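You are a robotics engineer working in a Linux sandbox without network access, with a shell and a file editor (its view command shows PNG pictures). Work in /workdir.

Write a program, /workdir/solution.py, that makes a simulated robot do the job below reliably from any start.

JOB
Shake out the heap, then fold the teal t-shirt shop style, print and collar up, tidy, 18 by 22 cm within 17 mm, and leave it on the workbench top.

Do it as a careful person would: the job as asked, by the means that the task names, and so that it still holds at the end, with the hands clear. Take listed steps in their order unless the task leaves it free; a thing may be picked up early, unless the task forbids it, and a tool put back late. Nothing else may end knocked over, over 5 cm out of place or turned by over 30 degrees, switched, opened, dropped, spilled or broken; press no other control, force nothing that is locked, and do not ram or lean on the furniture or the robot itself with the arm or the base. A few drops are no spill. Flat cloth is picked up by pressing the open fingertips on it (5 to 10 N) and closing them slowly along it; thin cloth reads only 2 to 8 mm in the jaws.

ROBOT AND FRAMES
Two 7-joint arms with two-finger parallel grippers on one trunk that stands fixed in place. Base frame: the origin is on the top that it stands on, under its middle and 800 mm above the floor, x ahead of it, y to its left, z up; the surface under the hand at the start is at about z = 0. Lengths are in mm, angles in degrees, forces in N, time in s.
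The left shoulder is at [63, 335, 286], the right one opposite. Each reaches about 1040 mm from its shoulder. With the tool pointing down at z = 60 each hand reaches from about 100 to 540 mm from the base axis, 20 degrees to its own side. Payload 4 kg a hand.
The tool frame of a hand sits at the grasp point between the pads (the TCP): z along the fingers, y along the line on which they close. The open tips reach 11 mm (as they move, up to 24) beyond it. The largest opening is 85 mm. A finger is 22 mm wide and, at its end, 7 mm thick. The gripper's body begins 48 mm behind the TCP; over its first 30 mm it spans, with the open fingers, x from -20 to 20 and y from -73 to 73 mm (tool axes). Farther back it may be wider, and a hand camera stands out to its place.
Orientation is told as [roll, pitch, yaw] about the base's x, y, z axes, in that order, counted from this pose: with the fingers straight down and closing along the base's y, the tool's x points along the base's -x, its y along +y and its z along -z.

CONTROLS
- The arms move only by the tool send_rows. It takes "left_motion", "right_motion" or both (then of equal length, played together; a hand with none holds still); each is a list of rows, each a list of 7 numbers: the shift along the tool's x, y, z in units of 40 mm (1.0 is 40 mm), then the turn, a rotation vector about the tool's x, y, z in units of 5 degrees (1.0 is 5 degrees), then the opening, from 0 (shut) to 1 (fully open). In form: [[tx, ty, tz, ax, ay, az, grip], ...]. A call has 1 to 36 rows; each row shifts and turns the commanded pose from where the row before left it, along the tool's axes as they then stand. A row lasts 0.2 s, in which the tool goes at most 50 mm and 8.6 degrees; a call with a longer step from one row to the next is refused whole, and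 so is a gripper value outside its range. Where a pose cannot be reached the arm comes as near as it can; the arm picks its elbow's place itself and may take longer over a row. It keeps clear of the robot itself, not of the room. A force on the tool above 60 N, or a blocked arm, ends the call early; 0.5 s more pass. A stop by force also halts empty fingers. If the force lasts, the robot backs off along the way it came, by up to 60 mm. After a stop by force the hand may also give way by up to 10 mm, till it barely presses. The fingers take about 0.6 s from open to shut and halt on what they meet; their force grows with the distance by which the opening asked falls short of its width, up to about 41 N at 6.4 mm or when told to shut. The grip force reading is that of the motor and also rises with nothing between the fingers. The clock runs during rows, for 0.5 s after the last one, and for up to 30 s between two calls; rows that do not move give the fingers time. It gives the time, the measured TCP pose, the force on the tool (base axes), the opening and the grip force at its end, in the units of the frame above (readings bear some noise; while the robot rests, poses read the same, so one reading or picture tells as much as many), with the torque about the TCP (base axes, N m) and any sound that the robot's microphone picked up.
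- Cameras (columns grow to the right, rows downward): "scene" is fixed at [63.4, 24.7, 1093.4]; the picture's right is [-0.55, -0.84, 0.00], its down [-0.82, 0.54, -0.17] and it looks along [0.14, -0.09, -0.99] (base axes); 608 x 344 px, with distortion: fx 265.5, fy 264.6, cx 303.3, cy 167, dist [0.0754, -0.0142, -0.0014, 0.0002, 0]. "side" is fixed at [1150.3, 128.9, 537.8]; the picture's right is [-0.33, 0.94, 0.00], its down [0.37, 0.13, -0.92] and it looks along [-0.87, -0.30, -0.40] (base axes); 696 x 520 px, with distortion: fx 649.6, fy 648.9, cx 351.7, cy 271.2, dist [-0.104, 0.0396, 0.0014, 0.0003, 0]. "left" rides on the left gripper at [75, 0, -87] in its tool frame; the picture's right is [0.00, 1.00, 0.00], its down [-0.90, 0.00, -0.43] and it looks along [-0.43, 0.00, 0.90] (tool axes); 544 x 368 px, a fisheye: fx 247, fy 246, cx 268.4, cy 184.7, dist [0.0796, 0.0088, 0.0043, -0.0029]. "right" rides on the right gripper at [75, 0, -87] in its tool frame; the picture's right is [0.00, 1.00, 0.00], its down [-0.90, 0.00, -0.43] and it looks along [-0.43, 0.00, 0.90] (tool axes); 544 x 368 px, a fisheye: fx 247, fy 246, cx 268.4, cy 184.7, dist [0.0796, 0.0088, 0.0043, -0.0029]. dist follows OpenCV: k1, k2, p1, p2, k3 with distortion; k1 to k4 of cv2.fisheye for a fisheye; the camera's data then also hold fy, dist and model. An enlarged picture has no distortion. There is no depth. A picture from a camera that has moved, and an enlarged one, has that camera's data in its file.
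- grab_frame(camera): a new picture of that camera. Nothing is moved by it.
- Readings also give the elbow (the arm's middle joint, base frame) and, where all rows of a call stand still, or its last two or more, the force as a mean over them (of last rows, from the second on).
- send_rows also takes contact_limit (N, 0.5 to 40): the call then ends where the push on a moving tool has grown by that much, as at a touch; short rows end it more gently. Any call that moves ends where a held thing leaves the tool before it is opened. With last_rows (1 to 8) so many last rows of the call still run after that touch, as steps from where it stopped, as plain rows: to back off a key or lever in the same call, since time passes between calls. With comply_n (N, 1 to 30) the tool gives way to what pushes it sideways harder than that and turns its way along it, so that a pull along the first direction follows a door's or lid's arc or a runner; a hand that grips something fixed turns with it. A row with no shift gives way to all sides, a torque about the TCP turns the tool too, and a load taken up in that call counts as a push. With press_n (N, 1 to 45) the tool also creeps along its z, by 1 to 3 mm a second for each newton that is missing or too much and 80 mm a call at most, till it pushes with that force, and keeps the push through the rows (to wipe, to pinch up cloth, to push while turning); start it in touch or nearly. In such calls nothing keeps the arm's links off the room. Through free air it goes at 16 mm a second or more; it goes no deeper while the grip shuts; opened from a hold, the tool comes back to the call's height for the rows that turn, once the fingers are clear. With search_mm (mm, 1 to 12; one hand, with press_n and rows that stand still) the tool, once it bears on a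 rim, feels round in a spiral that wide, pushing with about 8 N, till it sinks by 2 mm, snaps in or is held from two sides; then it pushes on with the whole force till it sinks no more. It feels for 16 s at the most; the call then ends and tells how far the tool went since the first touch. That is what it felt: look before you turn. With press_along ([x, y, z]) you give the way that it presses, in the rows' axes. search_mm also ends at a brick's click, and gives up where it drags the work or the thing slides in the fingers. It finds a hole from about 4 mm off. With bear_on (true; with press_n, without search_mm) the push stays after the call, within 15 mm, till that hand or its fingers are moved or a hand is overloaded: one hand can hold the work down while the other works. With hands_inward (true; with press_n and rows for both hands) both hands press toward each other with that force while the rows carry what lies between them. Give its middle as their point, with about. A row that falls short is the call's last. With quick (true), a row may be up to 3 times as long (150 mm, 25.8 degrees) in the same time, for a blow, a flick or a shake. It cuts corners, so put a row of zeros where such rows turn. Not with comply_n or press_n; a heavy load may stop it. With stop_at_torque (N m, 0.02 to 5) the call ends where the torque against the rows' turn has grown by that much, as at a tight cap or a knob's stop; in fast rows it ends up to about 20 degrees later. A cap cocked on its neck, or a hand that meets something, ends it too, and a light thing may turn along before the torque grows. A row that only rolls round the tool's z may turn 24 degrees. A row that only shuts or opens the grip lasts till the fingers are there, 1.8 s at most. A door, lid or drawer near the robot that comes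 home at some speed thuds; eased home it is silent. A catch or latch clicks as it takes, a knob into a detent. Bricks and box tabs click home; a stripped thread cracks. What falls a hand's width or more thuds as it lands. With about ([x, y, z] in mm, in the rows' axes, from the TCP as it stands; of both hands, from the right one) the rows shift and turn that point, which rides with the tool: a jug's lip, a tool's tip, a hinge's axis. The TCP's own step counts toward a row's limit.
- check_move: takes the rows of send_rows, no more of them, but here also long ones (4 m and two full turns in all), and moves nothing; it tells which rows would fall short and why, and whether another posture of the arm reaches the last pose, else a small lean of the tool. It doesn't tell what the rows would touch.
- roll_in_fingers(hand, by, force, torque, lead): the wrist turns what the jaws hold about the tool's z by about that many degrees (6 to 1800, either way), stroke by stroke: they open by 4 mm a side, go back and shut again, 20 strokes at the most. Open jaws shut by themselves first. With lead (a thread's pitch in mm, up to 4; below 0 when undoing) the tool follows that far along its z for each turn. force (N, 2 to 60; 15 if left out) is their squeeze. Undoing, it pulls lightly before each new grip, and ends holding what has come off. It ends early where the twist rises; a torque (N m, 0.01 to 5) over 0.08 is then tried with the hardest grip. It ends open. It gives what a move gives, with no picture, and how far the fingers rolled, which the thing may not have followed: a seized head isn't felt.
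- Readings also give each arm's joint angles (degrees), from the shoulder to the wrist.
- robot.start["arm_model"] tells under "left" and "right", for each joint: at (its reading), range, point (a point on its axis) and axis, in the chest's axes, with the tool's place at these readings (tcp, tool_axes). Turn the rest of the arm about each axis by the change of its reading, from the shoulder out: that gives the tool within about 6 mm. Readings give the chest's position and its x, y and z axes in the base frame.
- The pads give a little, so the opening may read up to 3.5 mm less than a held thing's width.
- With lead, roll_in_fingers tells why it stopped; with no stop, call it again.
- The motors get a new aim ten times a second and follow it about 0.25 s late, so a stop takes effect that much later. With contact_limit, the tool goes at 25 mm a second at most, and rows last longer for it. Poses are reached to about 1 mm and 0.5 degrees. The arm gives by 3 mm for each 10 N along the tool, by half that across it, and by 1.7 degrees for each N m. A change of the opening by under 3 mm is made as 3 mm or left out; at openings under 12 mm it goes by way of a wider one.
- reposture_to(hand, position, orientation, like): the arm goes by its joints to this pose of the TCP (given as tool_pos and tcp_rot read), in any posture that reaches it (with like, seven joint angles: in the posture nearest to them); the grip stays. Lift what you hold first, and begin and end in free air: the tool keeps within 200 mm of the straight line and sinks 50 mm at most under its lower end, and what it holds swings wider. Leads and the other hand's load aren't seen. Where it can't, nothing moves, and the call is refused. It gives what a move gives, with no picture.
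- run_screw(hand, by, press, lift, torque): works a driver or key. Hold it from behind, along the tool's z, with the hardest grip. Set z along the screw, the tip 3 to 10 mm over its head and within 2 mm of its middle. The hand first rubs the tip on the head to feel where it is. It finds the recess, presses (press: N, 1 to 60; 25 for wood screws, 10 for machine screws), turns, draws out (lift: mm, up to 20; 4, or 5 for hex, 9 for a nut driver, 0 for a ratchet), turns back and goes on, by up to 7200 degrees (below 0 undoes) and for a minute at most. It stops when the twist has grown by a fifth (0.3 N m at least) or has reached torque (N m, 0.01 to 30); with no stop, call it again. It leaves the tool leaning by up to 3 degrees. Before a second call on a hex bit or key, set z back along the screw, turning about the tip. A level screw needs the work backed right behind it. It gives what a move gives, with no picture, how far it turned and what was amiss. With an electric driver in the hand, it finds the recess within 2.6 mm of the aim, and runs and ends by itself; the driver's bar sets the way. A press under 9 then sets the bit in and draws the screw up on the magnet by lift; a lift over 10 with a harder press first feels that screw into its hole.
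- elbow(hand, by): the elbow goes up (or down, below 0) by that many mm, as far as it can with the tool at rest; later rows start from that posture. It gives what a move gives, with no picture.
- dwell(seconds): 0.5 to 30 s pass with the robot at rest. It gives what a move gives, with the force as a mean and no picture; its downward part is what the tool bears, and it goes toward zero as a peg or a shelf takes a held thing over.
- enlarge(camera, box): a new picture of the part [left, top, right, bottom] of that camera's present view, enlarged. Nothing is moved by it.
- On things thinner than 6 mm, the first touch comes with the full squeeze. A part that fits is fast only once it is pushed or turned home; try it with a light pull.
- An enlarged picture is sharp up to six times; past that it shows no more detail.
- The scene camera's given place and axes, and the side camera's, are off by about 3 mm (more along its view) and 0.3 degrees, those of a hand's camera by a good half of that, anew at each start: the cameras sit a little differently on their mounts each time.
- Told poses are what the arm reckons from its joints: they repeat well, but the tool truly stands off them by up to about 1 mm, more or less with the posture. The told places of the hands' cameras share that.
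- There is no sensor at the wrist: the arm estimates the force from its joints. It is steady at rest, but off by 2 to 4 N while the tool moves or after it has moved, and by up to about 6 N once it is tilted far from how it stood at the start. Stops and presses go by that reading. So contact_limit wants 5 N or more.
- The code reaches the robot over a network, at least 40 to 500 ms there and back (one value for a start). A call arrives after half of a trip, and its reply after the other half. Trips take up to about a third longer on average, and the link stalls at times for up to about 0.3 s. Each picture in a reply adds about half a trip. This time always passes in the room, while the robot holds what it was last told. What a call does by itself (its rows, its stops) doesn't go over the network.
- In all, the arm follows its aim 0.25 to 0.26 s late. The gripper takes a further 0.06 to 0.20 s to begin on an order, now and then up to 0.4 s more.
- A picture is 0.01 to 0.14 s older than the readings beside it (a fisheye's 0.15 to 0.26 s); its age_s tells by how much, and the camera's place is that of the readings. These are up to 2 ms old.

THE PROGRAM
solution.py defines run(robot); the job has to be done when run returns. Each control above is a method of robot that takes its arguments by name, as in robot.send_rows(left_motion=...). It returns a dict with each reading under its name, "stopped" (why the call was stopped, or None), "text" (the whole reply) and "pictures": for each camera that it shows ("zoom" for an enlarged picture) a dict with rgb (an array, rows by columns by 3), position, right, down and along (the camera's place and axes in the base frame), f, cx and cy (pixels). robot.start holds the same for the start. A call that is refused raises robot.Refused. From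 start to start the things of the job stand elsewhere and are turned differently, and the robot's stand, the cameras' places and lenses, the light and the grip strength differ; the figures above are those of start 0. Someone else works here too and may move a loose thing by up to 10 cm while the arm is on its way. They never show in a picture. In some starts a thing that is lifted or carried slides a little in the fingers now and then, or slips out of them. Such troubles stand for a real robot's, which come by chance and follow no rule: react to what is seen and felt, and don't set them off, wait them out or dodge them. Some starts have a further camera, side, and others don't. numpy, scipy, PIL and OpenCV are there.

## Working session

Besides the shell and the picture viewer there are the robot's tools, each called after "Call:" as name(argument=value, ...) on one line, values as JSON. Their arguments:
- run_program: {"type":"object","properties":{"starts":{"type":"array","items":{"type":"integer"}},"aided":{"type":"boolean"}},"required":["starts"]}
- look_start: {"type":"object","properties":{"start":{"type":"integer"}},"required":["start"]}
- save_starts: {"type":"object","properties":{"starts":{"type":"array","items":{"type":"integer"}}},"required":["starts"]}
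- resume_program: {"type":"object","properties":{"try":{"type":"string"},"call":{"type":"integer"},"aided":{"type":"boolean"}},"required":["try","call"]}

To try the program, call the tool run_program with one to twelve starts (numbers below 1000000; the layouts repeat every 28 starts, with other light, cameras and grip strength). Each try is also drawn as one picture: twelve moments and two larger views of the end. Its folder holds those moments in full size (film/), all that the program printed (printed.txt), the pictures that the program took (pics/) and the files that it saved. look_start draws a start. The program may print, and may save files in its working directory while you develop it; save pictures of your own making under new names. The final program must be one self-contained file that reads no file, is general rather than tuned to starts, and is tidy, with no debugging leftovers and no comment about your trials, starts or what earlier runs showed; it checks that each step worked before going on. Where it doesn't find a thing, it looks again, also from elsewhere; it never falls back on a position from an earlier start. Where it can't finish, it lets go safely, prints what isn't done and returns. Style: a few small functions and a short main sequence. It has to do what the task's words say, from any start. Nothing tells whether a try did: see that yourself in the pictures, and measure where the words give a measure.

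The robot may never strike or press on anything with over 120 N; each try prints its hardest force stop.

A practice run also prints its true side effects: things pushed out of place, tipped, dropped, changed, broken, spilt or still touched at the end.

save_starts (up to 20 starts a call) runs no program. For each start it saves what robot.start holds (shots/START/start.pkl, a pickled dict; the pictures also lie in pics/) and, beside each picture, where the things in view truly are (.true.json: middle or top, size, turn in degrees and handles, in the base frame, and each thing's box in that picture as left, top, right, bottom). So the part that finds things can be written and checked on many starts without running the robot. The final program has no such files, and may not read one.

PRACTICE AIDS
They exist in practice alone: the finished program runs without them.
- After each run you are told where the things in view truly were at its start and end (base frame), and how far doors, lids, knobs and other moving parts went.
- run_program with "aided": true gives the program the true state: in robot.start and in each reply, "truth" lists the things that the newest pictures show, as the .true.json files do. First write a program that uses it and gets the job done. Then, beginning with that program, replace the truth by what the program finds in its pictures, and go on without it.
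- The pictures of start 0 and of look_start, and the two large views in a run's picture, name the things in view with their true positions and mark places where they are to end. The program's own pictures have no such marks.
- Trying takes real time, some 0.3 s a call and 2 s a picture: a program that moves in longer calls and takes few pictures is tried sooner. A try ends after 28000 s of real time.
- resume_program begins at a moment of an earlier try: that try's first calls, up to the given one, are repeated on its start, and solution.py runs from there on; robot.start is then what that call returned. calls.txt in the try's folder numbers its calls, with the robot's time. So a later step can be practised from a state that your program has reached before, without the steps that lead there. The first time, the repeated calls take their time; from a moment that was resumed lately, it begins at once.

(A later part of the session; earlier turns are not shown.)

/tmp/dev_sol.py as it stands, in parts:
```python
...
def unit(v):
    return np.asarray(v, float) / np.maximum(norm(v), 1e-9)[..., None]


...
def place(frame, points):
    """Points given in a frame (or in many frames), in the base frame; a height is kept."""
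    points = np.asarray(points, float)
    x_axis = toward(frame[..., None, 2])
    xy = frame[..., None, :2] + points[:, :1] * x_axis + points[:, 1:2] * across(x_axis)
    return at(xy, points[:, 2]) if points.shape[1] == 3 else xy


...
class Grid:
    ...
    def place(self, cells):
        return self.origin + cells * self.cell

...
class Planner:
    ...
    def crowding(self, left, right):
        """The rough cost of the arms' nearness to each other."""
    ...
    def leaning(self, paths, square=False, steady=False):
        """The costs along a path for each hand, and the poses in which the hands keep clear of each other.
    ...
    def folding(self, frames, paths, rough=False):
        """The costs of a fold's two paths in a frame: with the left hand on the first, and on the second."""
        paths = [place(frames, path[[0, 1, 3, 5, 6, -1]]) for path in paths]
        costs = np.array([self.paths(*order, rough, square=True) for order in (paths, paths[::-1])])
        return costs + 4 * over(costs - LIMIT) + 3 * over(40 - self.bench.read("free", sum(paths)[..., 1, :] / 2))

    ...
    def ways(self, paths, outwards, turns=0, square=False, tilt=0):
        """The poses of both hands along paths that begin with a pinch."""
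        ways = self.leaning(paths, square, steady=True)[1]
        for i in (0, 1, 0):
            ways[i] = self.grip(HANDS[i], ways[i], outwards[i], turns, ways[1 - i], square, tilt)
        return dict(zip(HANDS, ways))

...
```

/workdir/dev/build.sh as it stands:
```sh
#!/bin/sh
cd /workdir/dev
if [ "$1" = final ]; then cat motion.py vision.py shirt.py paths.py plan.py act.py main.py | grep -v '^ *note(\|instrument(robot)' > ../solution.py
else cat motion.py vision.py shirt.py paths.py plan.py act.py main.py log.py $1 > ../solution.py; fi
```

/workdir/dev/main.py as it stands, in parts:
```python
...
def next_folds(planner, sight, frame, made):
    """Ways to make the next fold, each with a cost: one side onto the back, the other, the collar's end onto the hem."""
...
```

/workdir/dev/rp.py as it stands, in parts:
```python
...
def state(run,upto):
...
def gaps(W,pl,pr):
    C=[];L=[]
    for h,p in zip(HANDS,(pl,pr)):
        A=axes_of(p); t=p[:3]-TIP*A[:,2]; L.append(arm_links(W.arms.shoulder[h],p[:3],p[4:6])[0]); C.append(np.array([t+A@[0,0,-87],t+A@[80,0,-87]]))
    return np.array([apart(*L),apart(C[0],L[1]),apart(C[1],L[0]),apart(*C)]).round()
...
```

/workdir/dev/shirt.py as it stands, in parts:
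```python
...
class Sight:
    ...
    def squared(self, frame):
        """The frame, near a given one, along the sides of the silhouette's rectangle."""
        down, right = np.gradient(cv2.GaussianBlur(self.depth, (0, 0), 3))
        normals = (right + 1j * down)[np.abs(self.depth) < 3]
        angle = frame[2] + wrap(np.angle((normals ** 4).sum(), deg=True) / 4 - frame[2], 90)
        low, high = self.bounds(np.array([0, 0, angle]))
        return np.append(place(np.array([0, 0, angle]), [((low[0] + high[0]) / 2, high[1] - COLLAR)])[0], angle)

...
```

```bash
cd /workdir && cat dev/rp.py && time python3 dev/rp.py 019_start174:23 -165
```

```text
# rebuild a worker from a final-build run's pictures
import sys,pickle; sys.path.insert(0,'/workdir/dev')
from fin import *
from solution import *
from scipy.spatial.transform import Rotation
class Fake:
    class Refused(Exception): pass
    def __init__(s,n): s.start=pickle.load(open(f'/workdir/shots/{n%28}/start.pkl','rb'))
CAM=np.array([[0,1,0],unit([-.9,0,-.43]),unit([-.43,0,.9])]).T
def set_hand(arms,h,p):
    A=np.array([p['right'],p['down'],p['along']]).T@np.linalg.inv(CAM); A=Rotation.from_matrix(A).as_matrix(); tcp=p['position']-A@[75,0,-87]
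    set_tool(arms,h,tcp,A)
def set_tool(arms,h,tcp,A):
    lean=unit(A[:2,2])*between(A[:,2],-UP); L,_=arm_links(arms.shoulder[h],tcp+TIP*A[:,2],lean)
    up=Rotation.from_rotvec([-lean[1],lean[0],0],degrees=True).as_matrix()@A
    arms.reading.update({h+'_tool_pos':tcp,h+'_tcp_rot':Rotation.from_matrix(A@DOWN).as_euler('xyz',degrees=True),h+'_elbow':L[2],
        h+'_joint angles':[0]*6+[arms.wrist_sign[h]*wrap(arms.bearing(h,tcp)+180-heading(-up[:,0]))]})
def view(W,fs):
    fs=[f for f in fs if 'side' not in f]; ps=[load(f) for f in fs]
    for f,p in zip(fs,ps):
        for h in HANDS:
            if h in f: set_hand(W.arms,h,p)
    return View(ps,W.arms.bodies())
def state(run,upto):
    d='runs/'+run; L=looks(d); W=Worker(Fake(int(run.split('start')[1]))); out=[]
    if len(L[0])<3: L[0]=sorted(glob.glob(d+'/pics/000_*.png'))
    v=view(W,L[0]); W.cloth=W.bench.find_cloth(v)
    if W.cloth is not None: W.bench.add(v,W.cloth)
    for i in [2,1,*range(3,upto+1)]:
        v=view(W,L[i])
        if i!=1: s=Sight(v,W.bench.find_cloth(v)); W.cloth=s.middle
        W.bench.add(v,W.cloth)
    return W,s
def gaps(W,pl,pr):
    C=[];L=[]
    for h,p in zip(HANDS,(pl,pr)):
        A=axes_of(p); t=p[:3]-TIP*A[:,2]; L.append(arm_links(W.arms.shoulder[h],p[:3],p[4:6])[0]); C.append(np.array([t+A@[0,0,-87],t+A@[80,0,-87]]))
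    return np.array([apart(*L),apart(C[0],L[1]),apart(C[1],L[0]),apart(*C)]).round()
if __name__=='__main__':
    np.set_printoptions(precision=0,suppress=True,linewidth=150)
    run,i=sys.argv[1].split(':'); W,s=state(run,int(i))
    f=s.squared(np.array([0,0,float(sys.argv[2])])); print('frame',f)
    cost,paths=W.best_fold(f,next_folds(W.planner,s,f,2)); print(cost)
    def travel(goals,busy):
        now={h:W.arms.now(h) for h in HANDS}; print('now',now,'\ngoals',goals,gaps(W,*goals.values()))
        first,second=sorted(HANDS,key=lambda h:W.planner.crowding(*(goals[h][:3] if e==h else now[e][:3] for e in HANDS))); print('first',first)
        sh,ends=W.arms.shoulder[second][:2],np.array([now[second],goals[second]]); way=np.linspace(*ends,17)
        way[:,:2]=sh+np.linspace(*norm(ends[:,:2]-sh),17)[:,None]*toward(np.linspace(*W.arms.bearing(second,ends),17))
        for p in way: print(p,gaps(W,*[p if h==second else goals[h] for h in HANDS]))
        raise SystemExit
    W.travel=travel
    pinch=W.pinch
    def p2(ways,o):
        for a,b in zip(*ways.values()): print(a,b,gaps(W,a,b))
        pinch(ways,o)
    W.pinch=p2
    W.fold(paths,4)
frame [ 274. -218. -164.]
85.33465729980057
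[ 204. -196.    0.  -23.   28.    2.    0.] [ 339. -178.    0.  196.   -1.   16.    0.] [124. 188. 184. 189.]
[ 204. -196.   14.  -23.    4.  -14.    0.] [ 339. -178.   14.  196.    0.    0.    0.] [149. 143. 143. 143.]
[ 193. -177.   73.  -23.    4.  -15.    0.] [ 337. -154.   81.  196.    0.    0.    0.] [157. 151. 152. 152.]
[ 179. -128.  125.  -23.    4.  -15.    0.] [321. -99. 139. 196. -21.   1.   0.] [184. 184. 189. 189.]
[159. -60. 155. -23.   0.  -0.   0.] [299. -23. 172. 196. -20.  -3.   0.] [175. 180. 183. 184.]
[137.  14. 158. -23.   0.  -0.   0.] [274.  60. 175. 196. -19.  -6.   0.] [173. 180. 184. 184.]
[118.  81. 133. -23.   0.  -0.   0.] [253. 134. 146. 196. -19.  -8.   0.] [173. 180. 184. 184.]
[104. 126.  84. -23.  -3.  15.   0.] [238. 185.  92. 196. -18. -10.   0.] [135. 189. 192. 193.]
[ 98. 149.  22. -23.  -3.  15.   0.] [231. 210.  22. 196. -27.   8.   0.] [187. 188. 191. 192.]
now {'left': array([322., 283., 381.,  60., -19., -34.,  85.]), 'right': array([297., -96., 430., 320., -16.,  14.,  85.])} 
goals {'left': array([ 197., -212.,  150.,  -23.,   28.,    2.,   44.]), 'right': array([ 345., -200.,  150.,  196.,   -1.,   16.,   44.])} [109. 148. 197. 201.]
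first right
[322. 283. 381.  60. -19. -34.  85.] [603. 574. 587. 571.]
[336. 260. 366.  55. -16. -32.  82.] [575. 546. 557. 542.]
[348. 234. 352.  50. -13. -30.  80.] [545. 516. 526. 512.]
[357. 207. 338.  44. -10. -28.  77.] [512. 484. 493. 480.]
[364. 178. 323.  39.  -8. -25.  75.] [478. 451. 459. 448.]
[368. 147. 309.  34.  -5. -23.  72.] [442. 417. 423. 415.]
[369. 115. 294.  29.  -2. -21.  70.] [404. 383. 386. 382.]
[367.  82. 280.  24.   1. -19.  67.] [365. 348. 348. 348.]
[362.  48. 265.  19.   4. -16.  64.] [325. 314. 311. 316.]
[353.  14. 251.  13.   7. -14.  62.] [284. 282. 275. 282.]
[342. -20. 237.   8.  10. -12.  59.] [244. 248. 241. 247.]
[326. -54. 222.   3.  13. -10.  57.] [207. 212. 207. 212.]
[307. -88. 208.  -2.  16.  -7.  54.] [175. 180. 175. 181.]
[ 285. -121.  193.   -7.   19.   -5.   52.] [154. 159. 154. 159.]
[ 259. -153.  179.  -13.   22.   -3.   49.] [150. 155. 150. 155.]
[ 230. -183.  164.  -18.   25.   -1.   47.] [146. 170. 166. 170.]
[ 197. -212.  150.  -23.   28.    2.   44.] [109. 148. 197. 201.]
real	0m29.033s
user	0m23.743s
sys	0m3.416s
```

```bash
cd /workdir && cat > dev/rp2.py <<'EOF'
import sys; sys.path.insert(0,'/workdir/dev')
from rp import *
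np.set_printoptions(precision=0,suppress=True,linewidth=150)
run,i=sys.argv[1].split(':'); W,s=state(run,int(i))
f=s.squared(np.array([0,0,float(sys.argv[2])])); print('frame',f)
fold=next_folds(W.planner,s,f,2)[0][1]
P=W.planner
print(P.folding(f,fold))
paths=[place(f,p) for p in fold]
for o in (paths,paths[::-1]):
    print('crowd',P.crowding(*o)); c,ps=P.leaning(o,True); print(c); 
    outs=[unit(p[1,:2]-p[-1,:2]) for p in o]
    w=P.ways(o,outs,square=True,tilt=4)
    for a,b in zip(*w.values()): print(a,b,gaps(W,a,b))
EOF
python3 dev/rp2.py 019_start174:23 -165
```

```text
frame [ 274. -218. -164.]
[ 85. 116.]
crowd [639. 639. 576. 471. 365. 291. 327. 472. 529.]
[37. 38. 18.  7.  4. 17. 23. 32. 33.]
[ 204. -196.    0.    7.    6.    5.    0.] [ 339. -178.    0.  196.    2.    5.    0.] [109. 143. 142. 143.]
[ 204. -196.   14.    7.    4.  -14.    0.] [ 339. -178.   14.  196.    0.    0.    0.] [149. 143. 143. 143.]
[ 193. -177.   73.    7.    4.  -15.    0.] [ 337. -154.   81.  196.    0.    0.    0.] [157. 151. 152. 152.]
[ 179. -128.  125.    7.    4.  -15.    0.] [321. -99. 139. 196. -21.   1.   0.] [184. 184. 189. 189.]
[159. -60. 155.   7.   0.  -0.   0.] [299. -23. 172. 196. -20.  -3.   0.] [175. 180. 183. 184.]
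[137.  14. 158.   7.   0.  -0.   0.] [274.  60. 175. 196. -19.  -6.   0.] [173. 180. 184. 184.]
[118.  81. 133.   7.   0.  -0.   0.] [253. 134. 146. 196. -19.  -8.   0.] [173. 180. 184. 184.]
[104. 126.  84.   7.  -3.  15.   0.] [238. 185.  92. 196. -18. -10.   0.] [135. 189. 192. 193.]
[ 98. 149.  22.   7.  -3.  15.   0.] [231. 210.  22. 196. -27.   8.   0.] [187. 188. 191. 192.]
crowd [625. 625. 503. 275.  24.  29.  44.  71.  97.]
[71. 63. 39. 11.  8.  8. 10. 23. 23.]
[ 339. -178.    0.  196.  -31.   -5.    0.] [ 204. -196.    0.  207.  -17.   -4.    0.] [157. 158.  89.  95.]
[ 339. -178.   14.  196.  -32.   -0.    0.] [ 204. -196.   14.  207.  -11.  -10.    0.] [164. 172. 104. 109.]
[ 337. -154.   81.  196.  -32.   -1.    0.] [ 193. -177.   73.  207.  -10.  -11.    0.] [174. 182. 113. 119.]
[321. -99. 139. 196. -32.  -2.   0.] [ 179. -128.  125.  207.    0.    0.    0.] [197. 203. 124. 129.]
[299. -23. 172. 196. -32.  -3.   0.] [159. -60. 155. 207.   0.   0.   0.] [197. 203. 122. 127.]
[274.  60. 175. 196. -31.  -6.   0.] [137.  14. 158. 207.   0.   0.   0.] [197. 203. 120. 125.]
[253. 134. 146. 196. -30.  -9.   0.] [118.  81. 133. 207.   0.   0.   0.] [198. 203. 119. 125.]
[238. 185.  92. 196. -29. -12.   0.] [104. 126.  84. 207.   0.   0.   0.] [189. 204. 120. 125.]
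[231. 210.  22. 196. -28. -14.   0.] [ 98. 149.  22. 207.   0.   0.   0.] [175. 205. 122. 126.]
```

```bash
cd /workdir && sh dev/build.sh final && python3 -m py_compile solution.py && cp solution.py dev/final29.py && grep -c "truth\|open(" solution.py; tail -5 solution.py
```

```text
0
            sight, size = fold_up(worker, *flatten(worker, sight))
        print("Folded to %.0f by %.0f mm." % size if size else "Not done: the folds did not come out tidy.")
    except (Trouble, Unfinished) as trouble:
        print("Not done:", trouble)
        worker.put_down()
```

Call:
run_program(starts=[180,181,182,183,184,185,186,187,188,189,190,191], aided=false)

```text
start 180: the program ran to its end; ended at 322 s after 112 calls; force stops 0; side effects: none; picture: runs/029_start180/film.png
truly, at the start (base frame, mm): workbench top top [11.0, -46.0, 0.0], turned 135.0 degrees; teal t-shirt middle [614.0, -310.0, 32.0], its own corners (two of the hem, then the upper outer ends) [[669.0, -253.0, 1.0], [621.0, -308.0, 1.0], [511.0, -270.0, 1.0], [706.0, -330.0, 1.0]], the middle of its top edge [536.0, -350.0, 5.0], 21% lying open; test block middle [527.0, -520.0, 34.0], turned 123.0 degrees; short bolt middle [425.0, -623.0, 70.0], turned 143.0 degrees; test block middle [435.0, -640.0, 34.0], turned 143.0 degrees; bench scale tare button middle [646.0, -588.0, 19.0], slid to -0.0 (shut 0.0, open 2.0)
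truly, at the end (base frame, mm): workbench top top [11.0, -46.0, 0.0], turned 135.0 degrees; teal t-shirt middle [402.0, -301.0, 14.0], its own corners (two of the hem, then the upper outer ends) [[445.0, -356.0, 9.0], [402.0, -366.0, 10.0], [371.0, -334.0, 22.0], [481.0, -302.0, 11.0]], the middle of its top edge [461.0, -409.0, 2.0], 29% lying open; sash bolt middle [192.0, -790.0, 236.0], slid to -0.0 (shut 0.0, open 22.0); short bolt middle [425.0, -623.0, 70.0], turned 143.0 degrees; test block middle [435.0, -640.0, 34.0], turned 143.0 degrees
truly, parts that move: bench scale tare button slides from 0 (shut) to 2 (open) mm: -0 at the start, -0 to -0 on the way, -0 at the end; sash bolt slides from 0 (shut) to 22 (open) mm: -0 at the start, -0 to -0 on the way, -0 at the end; vise release button slides from 0 (shut) to 6 (open) mm: -0 at the start, -0 to -0 on the way, -0 at the end; sash lever turns from 0 (shut) to 80 (open) degrees: -0 at the start, -0 to -0 on the way, -0 at the end; vise jaw slides from 0 (shut) to 97 (open) mm: 61.6 at the start, 61.6 to 61.6 on the way, 61.6 at the end; vise handle turns from 0 (shut) to 360 (open) degrees: 0 at the start, 0 to 0 on the way, 0 at the end; gauge slider slides from 0 (shut) to 130 (open) mm: 0 at the start, 0 to 0 on the way, 0 at the end
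Folded to 184 by 225 mm.

start 181: the program ran to its end; ended at 327 s after 110 calls; force stops 0; side effects: none; picture: runs/029_start181/film.png
truly, at the start (base frame, mm): workbench top top [11.0, -46.0, 0.0], turned 135.0 degrees; teal t-shirt middle [580.0, -326.0, 32.0], its own corners (two of the hem, then the upper outer ends) [[645.0, -279.0, 1.0], [588.0, -325.0, 1.0], [486.0, -269.0, 1.0], [668.0, -361.0, 1.0]], the middle of its top edge [497.0, -351.0, 5.0], 20% lying open; test block middle [527.0, -520.0, 34.0], turned 123.0 degrees; short bolt middle [425.0, -623.0, 70.0], turned 143.0 degrees; test block middle [435.0, -640.0, 34.0], turned 143.0 degrees; bench scale tare button middle [646.0, -588.0, 19.0], slid to -0.0 (shut 0.0, open 2.0); bench scale middle [624.0, -688.0, 9.0], turned 135.0 degrees; sash bolt middle [192.0, -790.0, 236.0], slid to -0.0 (shut 0.0, open 22.0)
truly, at the end (base frame, mm): workbench top top [11.0, -46.0, 0.0], turned 135.0 degrees; teal t-shirt middle [357.0, -312.0, 14.0], its own corners (two of the hem, then the upper outer ends) [[409.0, -371.0, 9.0], [355.0, -380.0, 8.0], [305.0, -354.0, 12.0], [454.0, -299.0, 3.0]], the middle of its top edge [400.0, -422.0, 2.0], 28% lying open; sash bolt middle [192.0, -790.0, 236.0], slid to -0.0 (shut 0.0, open 22.0); short bolt middle [425.0, -623.0, 70.0], turned 143.0 degrees; sash lever middle [213.0, -806.0, 117.0], turned to -0.0 degrees (shut 0.0, open 80.0)
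truly, parts that move: bench scale tare button slides from 0 (shut) to 2 (open) mm: -0 at the start, -0 to -0 on the way, -0 at the end; sash bolt slides from 0 (shut) to 22 (open) mm: -0 at the start, -0 to -0 on the way, -0 at the end; vise release button slides from 0 (shut) to 6 (open) mm: -0 at the start, -0 to -0 on the way, -0 at the end; vise jaw slides from 0 (shut) to 97 (open) mm: 61.6 at the start, 61.6 to 61.6 on the way, 61.6 at the end; sash lever turns from 0 (shut) to 80 (open) degrees: -0 at the start, -0 to -0 on the way, -0 at the end; vise handle turns from 0 (shut) to 360 (open) degrees: 0 at the start, 0 to 0 on the way, 0 at the end; gauge slider slides from 0 (shut) to 130 (open) mm: 0 at the start, 0 to 0 on the way, 0 at the end
Folded to 186 by 227 mm.

start 182: the program ran to its end; ended at 374 s after 112 calls; force stops 0; side effects: none; picture: runs/029_start182/film.png
truly, at the start (base frame, mm): workbench top top [378.0, 414.0, 0.0], turned 45.0 degrees; teal t-shirt middle [164.0, -96.0, 32.0], its own corners (two of the hem, then the upper outer ends) [[199.0, -167.0, 1.0], [164.0, -103.0, 1.0], [236.0, -12.0, 1.0], [115.0, -176.0, 1.0]], the middle of its top edge [152.0, -9.0, 5.0], 21% lying open; parts bin middle [339.0, 596.0, 38.0], turned 43.0 degrees; vise release button middle [182.0, 557.0, 48.0], slid to -0.0 (shut 0.0, open 6.0); vise handle middle [227.0, 671.0, 47.0], turned to 0.0 degrees (shut 0.0, open 360.0); long bolt middle [86.0, 517.0, 89.0], turned 45.0 degrees
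truly, at the end (base frame, mm): workbench top top [378.0, 414.0, 0.0], turned 45.0 degrees; teal t-shirt middle [350.0, 316.0, 14.0], its own corners (two of the hem, then the upper outer ends) [[363.0, 383.0, 9.0], [413.0, 372.0, 9.0], [378.0, 335.0, 14.0], [282.0, 363.0, 12.0]], the middle of its top edge [399.0, 422.0, 2.0], 28% lying open; long bolt middle [86.0, 517.0, 89.0], turned 45.0 degrees; vise release button middle [182.0, 557.0, 48.0], slid to -0.0 (shut 0.0, open 6.0); parts bin middle [339.0, 596.0, 38.0], turned 43.0 degrees; vise handle middle [227.0, 671.0, 47.0], turned to 0.0 degrees (shut 0.0, open 360.0)
truly, parts that move: vise release button slides from 0 (shut) to 6 (open) mm: -0 at the start, -0 to -0 on the way, -0 at the end; vise handle turns from 0 (shut) to 360 (open) degrees: 0 at the start, 0 to 0 on the way, 0 at the end; bench scale tare button slides from 0 (shut) to 2 (open) mm: -0 at the start, -0 to -0 on the way, -0 at the end; vise jaw slides from 0 (shut) to 97 (open) mm: 61.6 at the start, 61.6 to 61.6 on the way, 61.6 at the end; sash bolt slides from 0 (shut) to 22 (open) mm: -0 at the start, -0 to -0 on the way, -0 at the end; sash lever turns from 0 (shut) to 80 (open) degrees: -0 at the start, -0 to -0 on the way, -0 at the end
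Folded to 179 by 229 mm.

start 183: the program ran to its end; ended at 384 s after 109 calls; force stops 0; side effects: none; picture: runs/029_start183/film.png
truly, at the start (base frame, mm): teal t-shirt middle [419.0, -230.0, 32.0], its own corners (two of the hem, then the upper outer ends) [[491.0, -197.0, 1.0], [426.0, -230.0, 1.0], [337.0, -156.0, 1.0], [498.0, -281.0, 1.0]], the middle of its top edge [332.0, -239.0, 5.0], 21% lying open; test block middle [456.0, -449.0, 34.0], turned 123.0 degrees; short bolt middle [355.0, -553.0, 70.0], turned 143.0 degrees; bench scale tare button middle [576.0, -518.0, 19.0], slid to -0.0 (shut 0.0, open 2.0); test block middle [364.0, -569.0, 34.0], turned 143.0 degrees; bench scale middle [554.0, -617.0, 9.0], turned 135.0 degrees
truly, at the end (base frame, mm): workbench top top [-60.0, 25.0, 0.0], turned 135.0 degrees; teal t-shirt middle [253.0, -23.0, 14.0], its own corners (two of the hem, then the upper outer ends) [[173.0, 13.0, 10.0], [220.0, 44.0, 8.0], [261.0, 51.0, 10.0], [214.0, -62.0, 16.0]], the middle of its top edge [169.0, 62.0, 2.0], 27% lying open
truly, parts that move: bench scale tare button slides from 0 (shut) to 2 (open) mm: -0 at the start, -0 to -0 on the way, -0 at the end; sash bolt slides from 0 (shut) to 22 (open) mm: -0 at the start, -0 to -0 on the way, -0 at the end; gauge slider slides from 0 (shut) to 130 (open) mm: 0 at the start, 0 to 0 on the way, 0 at the end; sash lever turns from 0 (shut) to 80 (open) degrees: -0 at the start, -0 to -0 on the way, -0 at the end; vise release button slides from 0 (shut) to 6 (open) mm: -0 at the start, -0 to -0 on the way, -0 at the end; vise jaw slides from 0 (shut) to 97 (open) mm: 61.6 at the start, 61.6 to 61.6 on the way, 61.6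 at the end; vise handle turns from 0 (shut) to 360 (open) degrees: 0 at the start, 0 to 0 on the way, 0 at the end
Folded to 184 by 221 mm.

start 184: the program ran to its end; ended at 1467 s after 502 calls; force stops 0; side effects: none; picture: runs/029_start184/film.png
truly, at the start (base frame, mm): workbench top top [187.0, 11.0, 0.0], turned -135.0 degrees; teal t-shirt middle [368.0, 545.0, 32.0], its own corners (two of the hem, then the upper outer ends) [[307.0, 596.0, 1.0], [365.0, 552.0, 1.0], [336.0, 439.0, 1.0], [380.0, 639.0, 1.0]], the middle of its top edge [413.0, 471.0, 5.0], 21% lying open; long bolt middle [480.0, -93.0, 89.0], turned -135.0 degrees; vise release button middle [384.0, -133.0, 48.0], slid to -0.0 (shut 0.0, open 6.0); test block middle [498.0, -86.0, 43.0], turned -135.0 degrees; vise jaw middle [467.0, -119.0, 33.0], slid to 61.6 (shut 0.0, open 97.0); test block middle [661.0, 527.0, 34.0], turned -147.0 degrees; parts bin middle [227.0, -172.0, 38.0], turned -137.0 degrees; vise handle middle [338.0, -247.0, 47.0], turned to 0.0 degrees (shut 0.0, open 360.0); bench scale tare button middle [730.0, 646.0, 19.0], slid to -0.0 (shut 0.0, open 2.0); short bolt middle [765.0, 425.0, 70.0], turned -127.0 degrees
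truly, at the end (base frame, mm): workbench top top [187.0, 11.0, 0.0], turned -135.0 degrees; teal t-shirt middle [352.0, 399.0, 14.0], its own corners (two of the hem, then the upper outer ends) [[310.0, 474.0, 10.0], [380.0, 463.0, 9.0], [405.0, 458.0, 12.0], [281.0, 401.0, 16.0]], the middle of its top edge [364.0, 517.0, 2.0], 28% lying open
truly, parts that move: vise release button slides from 0 (shut) to 6 (open) mm: -0 at the start, -0 to -0 on the way, -0 at the end; vise jaw slides from 0 (shut) to 97 (open) mm: 61.6 at the start, 61.6 to 61.6 on the way, 61.6 at the end; vise handle turns from 0 (shut) to 360 (open) degrees: 0 at the start, 0 to 0 on the way, 0 at the end; bench scale tare button slides from 0 (shut) to 2 (open) mm: -0 at the start, -0 to -0 on the way, -0 at the end; sash bolt slides from 0 (shut) to 22 (open) mm: -0 at the start, -0 to -0 on the way, -0 at the end; sash lever turns from 0 (shut) to 80 (open) degrees: -0 at the start, -0 to -0 on the way, -0 at the end; gauge slider slides from 0 (shut) to 130 (open) mm: 0 at the start, 0 to 0 on the way, 0 at the end
The folds did not come out tidy.
The folds did not come out tidy.
Folded to 176 by 232 mm.

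start 185: the program ran to its end; ended at 2209 s after 727 calls; force stops 0; side effects: none; picture: runs/029_start185/film.png
truly, at the start (base frame, mm): workbench top top [225.0, 240.0, 0.0], turned -90.0 degrees; teal t-shirt middle [46.0, 836.0, 32.0], its own corners (two of the hem, then the upper outer ends) [[-34.0, 836.0, 1.0], [39.0, 840.0, 1.0], [90.0, 735.0, 1.0], [-5.0, 916.0, 1.0]], the middle of its top edge [128.0, 809.0, 5.0], 21% lying open; long bolt middle [505.0, 374.0, 89.0], turned -90.0 degrees; parts bin middle [382.0, 139.0, 38.0], turned -92.0 degrees; vise handle middle [514.0, 164.0, 47.0], turned to 0.0 degrees (shut 0.0, open 360.0); test block middle [513.0, 391.0, 43.0], turned -90.0 degrees; vise jaw middle [514.0, 346.0, 33.0], slid to 61.6 (shut 0.0, open 97.0); vise release button middle [466.0, 277.0, 48.0], slid to -0.0 (shut 0.0, open 6.0); short bolt middle [321.0, -330.0, 14.0], turned -139.0 degrees; parts bin middle [314.0, -340.0, 38.0], turned -90.0 degrees; medium bolt middle [302.0, -326.0, 8.0], turned -8.0 degrees; medium bolt middle [332.0, -334.0, 8.0], turned -124.0 degrees; short bolt middle [344.0, -347.0, 8.0], turned 131.0 degrees; medium bolt middle [364.0, -352.0, 8.0], turned -179.0 degrees
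truly, at the end (base frame, mm): workbench top top [225.0, 240.0, 0.0], turned -90.0 degrees; teal t-shirt middle [228.0, 156.0, 16.0], its own corners (two of the hem, then the upper outer ends) [[194.0, 233.0, 10.0], [252.0, 249.0, 11.0], [309.0, 149.0, 51.0], [136.0, 145.0, 4.0]], the middle of its top edge [226.0, 272.0, 2.0], 26% lying open; long bolt middle [505.0, 374.0, 89.0], turned -90.0 degrees; vise release button middle [466.0, 277.0, 48.0], slid to -0.0 (shut 0.0, open 6.0); test block middle [513.0, 391.0, 43.0], turned -90.0 degrees; vise jaw middle [514.0, 346.0, 33.0], slid to 61.6 (shut 0.0, open 97.0); parts bin middle [382.0, 139.0, 38.0], turned -92.0 degrees
truly, parts that move: vise handle turns from 0 (shut) to 360 (open) degrees: 0 at the start, 0 to 0 on the way, 0 at the end; vise jaw slides from 0 (shut) to 97 (open) mm: 61.6 at the start, 61.6 to 61.6 on the way, 61.6 at the end; vise release button slides from 0 (shut) to 6 (open) mm: -0 at the start, -0 to -0 on the way, -0 at the end; bench scale tare button slides from 0 (shut) to 2 (open) mm: -0 at the start, -0 to -0 on the way, -0 at the end; sash bolt slides from 0 (shut) to 22 (open) mm: -0 at the start, -0 to -0 on the way, -0 at the end; sash lever turns from 0 (shut) to 80 (open) degrees: -0 at the start, -0 to -0 on the way, -0 at the end; silver housing bushing slides from 0 (shut) to 12 (open) mm: 0 at the start, 0 to 0 on the way, 0 at the end
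The folds did not come out tidy.
Starting a fold over: the fingers did not meet the bench
The folds did not come out tidy.
The folds did not come out tidy.
Starting a fold over: the fingers did not meet the bench
Starting a fold over: the fingers did not meet the bench
Folded to 182 by 218 mm.

start 186: the program ran to its end; ended at 437 s after 129 calls; force stops 0; side effects: none; picture: runs/029_start186/film.png
truly, at the start (base frame, mm): teal t-shirt middle [528.0, -258.0, 32.0], its own corners (two of the hem, then the upper outer ends) [[588.0, -207.0, 1.0], [535.0, -257.0, 1.0], [429.0, -209.0, 1.0], [618.0, -286.0, 1.0]], the middle of its top edge [447.0, -291.0, 5.0], 21% lying open; test block middle [456.0, -449.0, 34.0], turned 123.0 degrees; short bolt middle [355.0, -553.0, 70.0], turned 143.0 degrees; bench scale tare button middle [576.0, -518.0, 19.0], slid to -0.0 (shut 0.0, open 2.0); test block middle [364.0, -569.0, 34.0], turned 143.0 degrees
truly, at the end (base frame, mm): teal t-shirt middle [471.0, -186.0, 14.0], its own corners (two of the hem, then the upper outer ends) [[533.0, -216.0, 11.0], [490.0, -260.0, 9.0], [456.0, -255.0, 18.0], [524.0, -121.0, 14.0]], the middle of its top edge [570.0, -258.0, 6.0], 28% lying open; short bolt middle [355.0, -553.0, 70.0], turned 143.0 degrees; test block middle [456.0, -449.0, 34.0], turned 123.0 degrees
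truly, parts that move: bench scale tare button slides from 0 (shut) to 2 (open) mm: -0 at the start, -0 to -0 on the way, -0 at the end; sash bolt slides from 0 (shut) to 22 (open) mm: -0 at the start, -0 to -0 on the way, -0 at the end; gauge slider slides from 0 (shut) to 130 (open) mm: 0 at the start, 0 to 0 on the way, 0 at the end; sash lever turns from 0 (shut) to 80 (open) degrees: -0 at the start, -0 to -0 on the way, -0 at the end; vise release button slides from 0 (shut) to 6 (open) mm: -0 at the start, -0 to -0 on the way, -0 at the end; vise jaw slides from 0 (shut) to 97 (open) mm: 61.6 at the start, 61.6 to 61.6 on the way, 61.6 at the end
Folded to 181 by 226 mm.

start 187: the program ran to its end; ended at 349 s after 110 calls; force stops 0; side effects: none; picture: runs/029_start187/film.png
truly, at the start (base frame, mm): workbench top top [11.0, -46.0, 0.0], turned 135.0 degrees; teal t-shirt middle [513.0, -303.0, 32.0], its own corners (two of the hem, then the upper outer ends) [[574.0, -251.0, 1.0], [520.0, -301.0, 1.0], [414.0, -253.0, 1.0], [603.0, -331.0, 1.0]], the middle of its top edge [432.0, -335.0, 5.0], 21% lying open; test block middle [527.0, -520.0, 34.0], turned 123.0 degrees; short bolt middle [425.0, -623.0, 70.0], turned 143.0 degrees; test block middle [435.0, -640.0, 34.0], turned 143.0 degrees; bench scale tare button middle [646.0, -588.0, 19.0], slid to -0.0 (shut 0.0, open 2.0); bench scale middle [624.0, -688.0, 9.0], turned 135.0 degrees
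truly, at the end (base frame, mm): workbench top top [11.0, -46.0, 0.0], turned 135.0 degrees; teal t-shirt middle [354.0, -308.0, 14.0], its own corners (two of the hem, then the upper outer ends) [[403.0, -377.0, 10.0], [350.0, -384.0, 11.0], [292.0, -350.0, 21.0], [416.0, -317.0, 10.0]], the middle of its top edge [408.0, -405.0, 2.0], 27% lying open; short bolt middle [425.0, -623.0, 70.0], turned 143.0 degrees; sash bolt middle [192.0, -790.0, 236.0], slid to -0.0 (shut 0.0, open 22.0)
truly, parts that move: bench scale tare button slides from 0 (shut) to 2 (open) mm: -0 at the start, -0 to -0 on the way, -0 at the end; sash bolt slides from 0 (shut) to 22 (open) mm: -0 at the start, -0 to -0 on the way, -0 at the end; sash lever turns from 0 (shut) to 80 (open) degrees: -0 at the start, -0 to -0 on the way, -0 at the end; gauge slider slides from 0 (shut) to 130 (open) mm: 0 at the start, 0 to 0 on the way, 0 at the end; vise release button slides from 0 (shut) to 6 (open) mm: -0 at the start, -0 to -0 on the way, -0 at the end; vise jaw slides from 0 (shut) to 97 (open) mm: 61.6 at the start, 61.6 to 61.6 on the way, 61.6 at the end; vise handle turns from 0 (shut) to 360 (open) degrees: 0 at the start, 0 to 0 on the way, 0 at the end
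Folded to 184 by 217 mm.

start 188: the program ran to its end; ended at 340 s after 111 calls; force stops 0; side effects: none; picture: runs/029_start188/film.png
truly, at the start (base frame, mm): workbench top top [11.0, -46.0, 0.0], turned 135.0 degrees; teal t-shirt middle [586.0, -309.0, 32.0], its own corners (two of the hem, then the upper outer ends) [[627.0, -241.0, 1.0], [592.0, -305.0, 1.0], [476.0, -294.0, 1.0], [680.0, -307.0, 1.0]], the middle of its top edge [520.0, -365.0, 5.0], 20% lying open; test block middle [527.0, -520.0, 34.0], turned 123.0 degrees; short bolt middle [425.0, -623.0, 70.0], turned 143.0 degrees; test block middle [435.0, -640.0, 34.0], turned 143.0 degrees; bench scale tare button middle [646.0, -588.0, 19.0], slid to -0.0 (shut 0.0, open 2.0); bench scale middle [624.0, -688.0, 9.0], turned 135.0 degrees
truly, at the end (base frame, mm): workbench top top [11.0, -46.0, 0.0], turned 135.0 degrees; teal t-shirt middle [393.0, -306.0, 14.0], its own corners (two of the hem, then the upper outer ends) [[444.0, -369.0, 11.0], [363.0, -390.0, 10.0], [328.0, -337.0, 18.0], [456.0, -342.0, 14.0]], the middle of its top edge [444.0, -409.0, 2.0], 28% lying open; sash bolt middle [192.0, -790.0, 236.0], slid to -0.0 (shut 0.0, open 22.0); short bolt middle [425.0, -623.0, 70.0], turned 143.0 degrees; test block middle [435.0, -640.0, 34.0], turned 143.0 degrees
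truly, parts that move: bench scale tare button slides from 0 (shut) to 2 (open) mm: -0 at the start, -0 to -0 on the way, -0 at the end; vise release button slides from 0 (shut) to 6 (open) mm: -0 at the start, -0 to -0 on the way, -0 at the end; vise jaw slides from 0 (shut) to 97 (open) mm: 61.6 at the start, 61.6 to 61.6 on the way, 61.6 at the end; sash lever turns from 0 (shut) to 80 (open) degrees: -0 at the start, -0 to -0 on the way, -0 at the end; vise handle turns from 0 (shut) to 360 (open) degrees: 0 at the start, 0 to 0 on the way, 0 at the end; sash bolt slides from 0 (shut) to 22 (open) mm: -0 at the start, -0 to -0 on the way, -0 at the end; gauge slider slides from 0 (shut) to 130 (open) mm: 0 at the start, 0 to 0 on the way, 0 at the end
Folded to 186 by 220 mm.

start 189: the program ran to its end; ended at 441 s after 148 calls; force stops 0; side effects: none; picture: runs/029_start189/film.png
truly, at the start (base frame, mm): workbench top top [275.0, 190.0, 0.0], turned -90.0 degrees; teal t-shirt middle [52.0, 805.0, 32.0], its own corners (two of the hem, then the upper outer ends) [[-27.0, 796.0, 1.0], [45.0, 808.0, 1.0], [107.0, 710.0, 1.0], [-8.0, 879.0, 1.0]], the middle of its top edge [137.0, 787.0, 5.0], 20% lying open; parts bin middle [432.0, 89.0, 38.0], turned -92.0 degrees; vise handle middle [564.0, 114.0, 47.0], turned to 0.0 degrees (shut 0.0, open 360.0); vise release button middle [516.0, 227.0, 48.0], slid to -0.0 (shut 0.0, open 6.0); long bolt middle [555.0, 324.0, 89.0], turned -90.0 degrees; test block middle [563.0, 341.0, 43.0], turned -90.0 degrees; vise jaw middle [564.0, 296.0, 33.0], slid to 61.6 (shut 0.0, open 97.0)
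truly, at the end (base frame, mm): workbench top top [275.0, 190.0, 0.0], turned -90.0 degrees; teal t-shirt middle [241.0, 126.0, 15.0], its own corners (two of the hem, then the upper outer ends) [[201.0, 187.0, 8.0], [247.0, 191.0, 9.0], [281.0, 163.0, 17.0], [175.0, 101.0, 14.0]], the middle of its top edge [211.0, 240.0, 2.0], 27% lying open; long bolt middle [555.0, 324.0, 89.0], turned -90.0 degrees; vise release button middle [516.0, 227.0, 48.0], slid to -0.0 (shut 0.0, open 6.0); test block middle [563.0, 341.0, 43.0], turned -90.0 degrees; vise jaw middle [564.0, 296.0, 33.0], slid to 61.6 (shut 0.0, open 97.0); parts bin middle [432.0, 89.0, 38.0], turned -92.0 degrees
truly, parts that move: vise handle turns from 0 (shut) to 360 (open) degrees: 0 at the start, 0 to 0 on the way, 0 at the end; vise release button slides from 0 (shut) to 6 (open) mm: -0 at the start, -0 to -0 on the way, -0 at the end; vise jaw slides from 0 (shut) to 97 (open) mm: 61.6 at the start, 61.6 to 61.6 on the way, 61.6 at the end; bench scale tare button slides from 0 (shut) to 2 (open) mm: -0 at the start, -0 to -0 on the way, -0 at the end; sash bolt slides from 0 (shut) to 22 (open) mm: -0 at the start, -0 to -0 on the way, -0 at the end; gauge slider slides from 0 (shut) to 130 (open) mm: 0 at the start, 0 to 0 on the way, 0 at the end
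Folded to 189 by 227 mm.

start 190: the program ran to its end; ended at 1656 s after 553 calls; force stops 0; side effects: none; picture: runs/029_start190/film.png
truly, at the start (base frame, mm): workbench top top [-60.0, 25.0, 0.0], turned 135.0 degrees; teal t-shirt middle [488.0, -166.0, 32.0], its own corners (two of the hem, then the upper outer ends) [[545.0, -111.0, 1.0], [495.0, -164.0, 1.0], [386.0, -123.0, 1.0], [579.0, -188.0, 1.0]], the middle of its top edge [409.0, -203.0, 5.0], 21% lying open; test block middle [456.0, -449.0, 34.0], turned 123.0 degrees; bench scale tare button middle [576.0, -518.0, 19.0], slid to -0.0 (shut 0.0, open 2.0); short bolt middle [355.0, -553.0, 70.0], turned 143.0 degrees; test block middle [364.0, -569.0, 34.0], turned 143.0 degrees; bench scale middle [554.0, -617.0, 9.0], turned 135.0 degrees
truly, at the end (base frame, mm): workbench top top [-60.0, 25.0, 0.0], turned 135.0 degrees; teal t-shirt middle [455.0, -222.0, 13.0], its own corners (two of the hem, then the upper outer ends) [[523.0, -258.0, 8.0], [468.0, -296.0, 9.0], [429.0, -284.0, 17.0], [525.0, -164.0, 9.0]], the middle of its top edge [542.0, -309.0, 2.0], 27% lying open; short bolt middle [355.0, -553.0, 70.0], turned 143.0 degrees; test block middle [456.0, -449.0, 34.0], turned 123.0 degrees; test block middle [364.0, -569.0, 34.0], turned 143.0 degrees
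truly, parts that move: bench scale tare button slides from 0 (shut) to 2 (open) mm: -0 at the start, -0 to -0 on the way, -0 at the end; sash bolt slides from 0 (shut) to 22 (open) mm: -0 at the start, -0 to -0 on the way, -0 at the end; gauge slider slides from 0 (shut) to 130 (open) mm: 0 at the start, 0 to 0 on the way, 0 at the end; sash lever turns from 0 (shut) to 80 (open) degrees: -0 at the start, -0 to -0 on the way, -0 at the end; vise release button slides from 0 (shut) to 6 (open) mm: -0 at the start, -0 to -0 on the way, -0 at the end; vise jaw slides from 0 (shut) to 97 (open) mm: 61.6 at the start, 61.6 to 61.6 on the way, 61.6 at the end; vise handle turns from 0 (shut) to 360 (open) degrees: 0 at the start, 0 to 0 on the way, 0 at the end
The folds did not come out tidy.
The folds did not come out tidy.
The folds did not come out tidy.
Folded to 181 by 229 mm.

start 191: the program ran to its end; ended at 410 s after 131 calls; force stops 0; side effects: none; picture: runs/029_start191/film.png
truly, at the start (base frame, mm): teal t-shirt middle [423.0, -245.0, 32.0], its own corners (two of the hem, then the upper outer ends) [[485.0, -196.0, 1.0], [430.0, -244.0, 1.0], [325.0, -194.0, 1.0], [512.0, -276.0, 1.0]], the middle of its top edge [341.0, -276.0, 5.0], 21% lying open; test block middle [456.0, -449.0, 34.0], turned 123.0 degrees; short bolt middle [355.0, -553.0, 70.0], turned 143.0 degrees; bench scale tare button middle [576.0, -518.0, 19.0], slid to -0.0 (shut 0.0, open 2.0); test block middle [364.0, -569.0, 34.0], turned 143.0 degrees; bench scale middle [554.0, -617.0, 9.0], turned 135.0 degrees
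truly, at the end (base frame, mm): workbench top top [-60.0, 25.0, 0.0], turned 135.0 degrees; teal t-shirt middle [272.0, 6.0, 14.0], its own corners (two of the hem, then the upper outer ends) [[186.0, 40.0, 7.0], [239.0, 68.0, 8.0], [296.0, 57.0, 10.0], [232.0, -53.0, 14.0]], the middle of its top edge [186.0, 87.0, 2.0], 27% lying open
truly, parts that move: bench scale tare button slides from 0 (shut) to 2 (open) mm: -0 at the start, -0 to -0 on the way, -0 at the end; sash bolt slides from 0 (shut) to 22 (open) mm: -0 at the start, -0 to -0 on the way, -0 at the end; gauge slider slides from 0 (shut) to 130 (open) mm: 0 at the start, 0 to 0 on the way, 0 at the end; sash lever turns from 0 (shut) to 80 (open) degrees: -0 at the start, -0 to -0 on the way, -0 at the end; vise release button slides from 0 (shut) to 6 (open) mm: -0 at the start, -0 to -0 on the way, -0 at the end; vise jaw slides from 0 (shut) to 97 (open) mm: 61.6 at the start, 61.6 to 61.6 on the way, 61.6 at the end; vise handle turns from 0 (shut) to 360 (open) degrees: 0 at the start, 0 to 0 on the way, 0 at the end
Folded to 179 by 226 mm.
```

```bash
cd /workdir && rm -f v/a.png && cat dev/fin.py | head -60 && timeout 550 python3 dev/fin.py 029
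```

```text
# top-down views of the last look of final-build runs: python3 dev/fin.py RUN [look index from end]
import sys,glob,json,re
sys.path.insert(0,'/workdir')
import numpy as np, cv2
from PIL import Image
import solution as S
def load(f):
    j=json.load(open(f[:-4]+'.json')); j={k:(np.array(v) if k in('position','right','down','along') else v) for k,v in j.items()}
    j['rgb']=np.array(Image.open(f).convert('RGB')); return j
def looks(d):
    fs=sorted(glob.glob(d+'/pics/*.png'),key=lambda f:int(f.split('/')[-1].split('_')[0])); out=[]
    for f in fs:
        if 'scene' in f: out.append([])
        if out: out[-1].append(f)
    return out
def top(fs,size=340,cell=1.0,h=20):
    ps=[load(f) for f in fs]
    hands=[p for p in ps if p.get('model')=='fisheye']
    g=S.Grid((200,0),2400,6)
    teal=np.all([S.is_teal(g.warp(p,p['rgb'],20),0.17,0.08) for p in hands],0)
    patch=S.largest_part(S.bridge(teal,-2))
    if not patch.any(): return None
    mid=g.xy[patch].mean(0)
    g=S.Grid(mid,size,cell)
    p=min(hands,key=lambda p:S.norm(p['position'][:2]-mid))
    im=g.warp(p,p['rgb'],h); m=S.largest_part(S.bridge(S.is_teal(im),8))
    r=cv2.minAreaRect(cv2.findNonZero(m.astype(np.uint8)))
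    return im[::-1].copy(),sorted(np.array(r[1])*cell)
if __name__=='__main__':
    tiles=[]
    for d in sorted(glob.glob(f'runs/{sys.argv[1]}_start*')):
        t=top(looks(d)[-1])
        if t is None: continue
        im,s=t
        cv2.putText(im,f'{d[5:]} {s[0]:.0f}x{s[1]:.0f}',(4,14),0,0.5,(255,0,0),1); tiles.append(im)
    while len(tiles)%4: tiles.append(tiles[0]*0)
    Image.fromarray(np.vstack([np.hstack(tiles[i:i+4]) for i in range(0,len(tiles),4)])).save('v/a.png')
```

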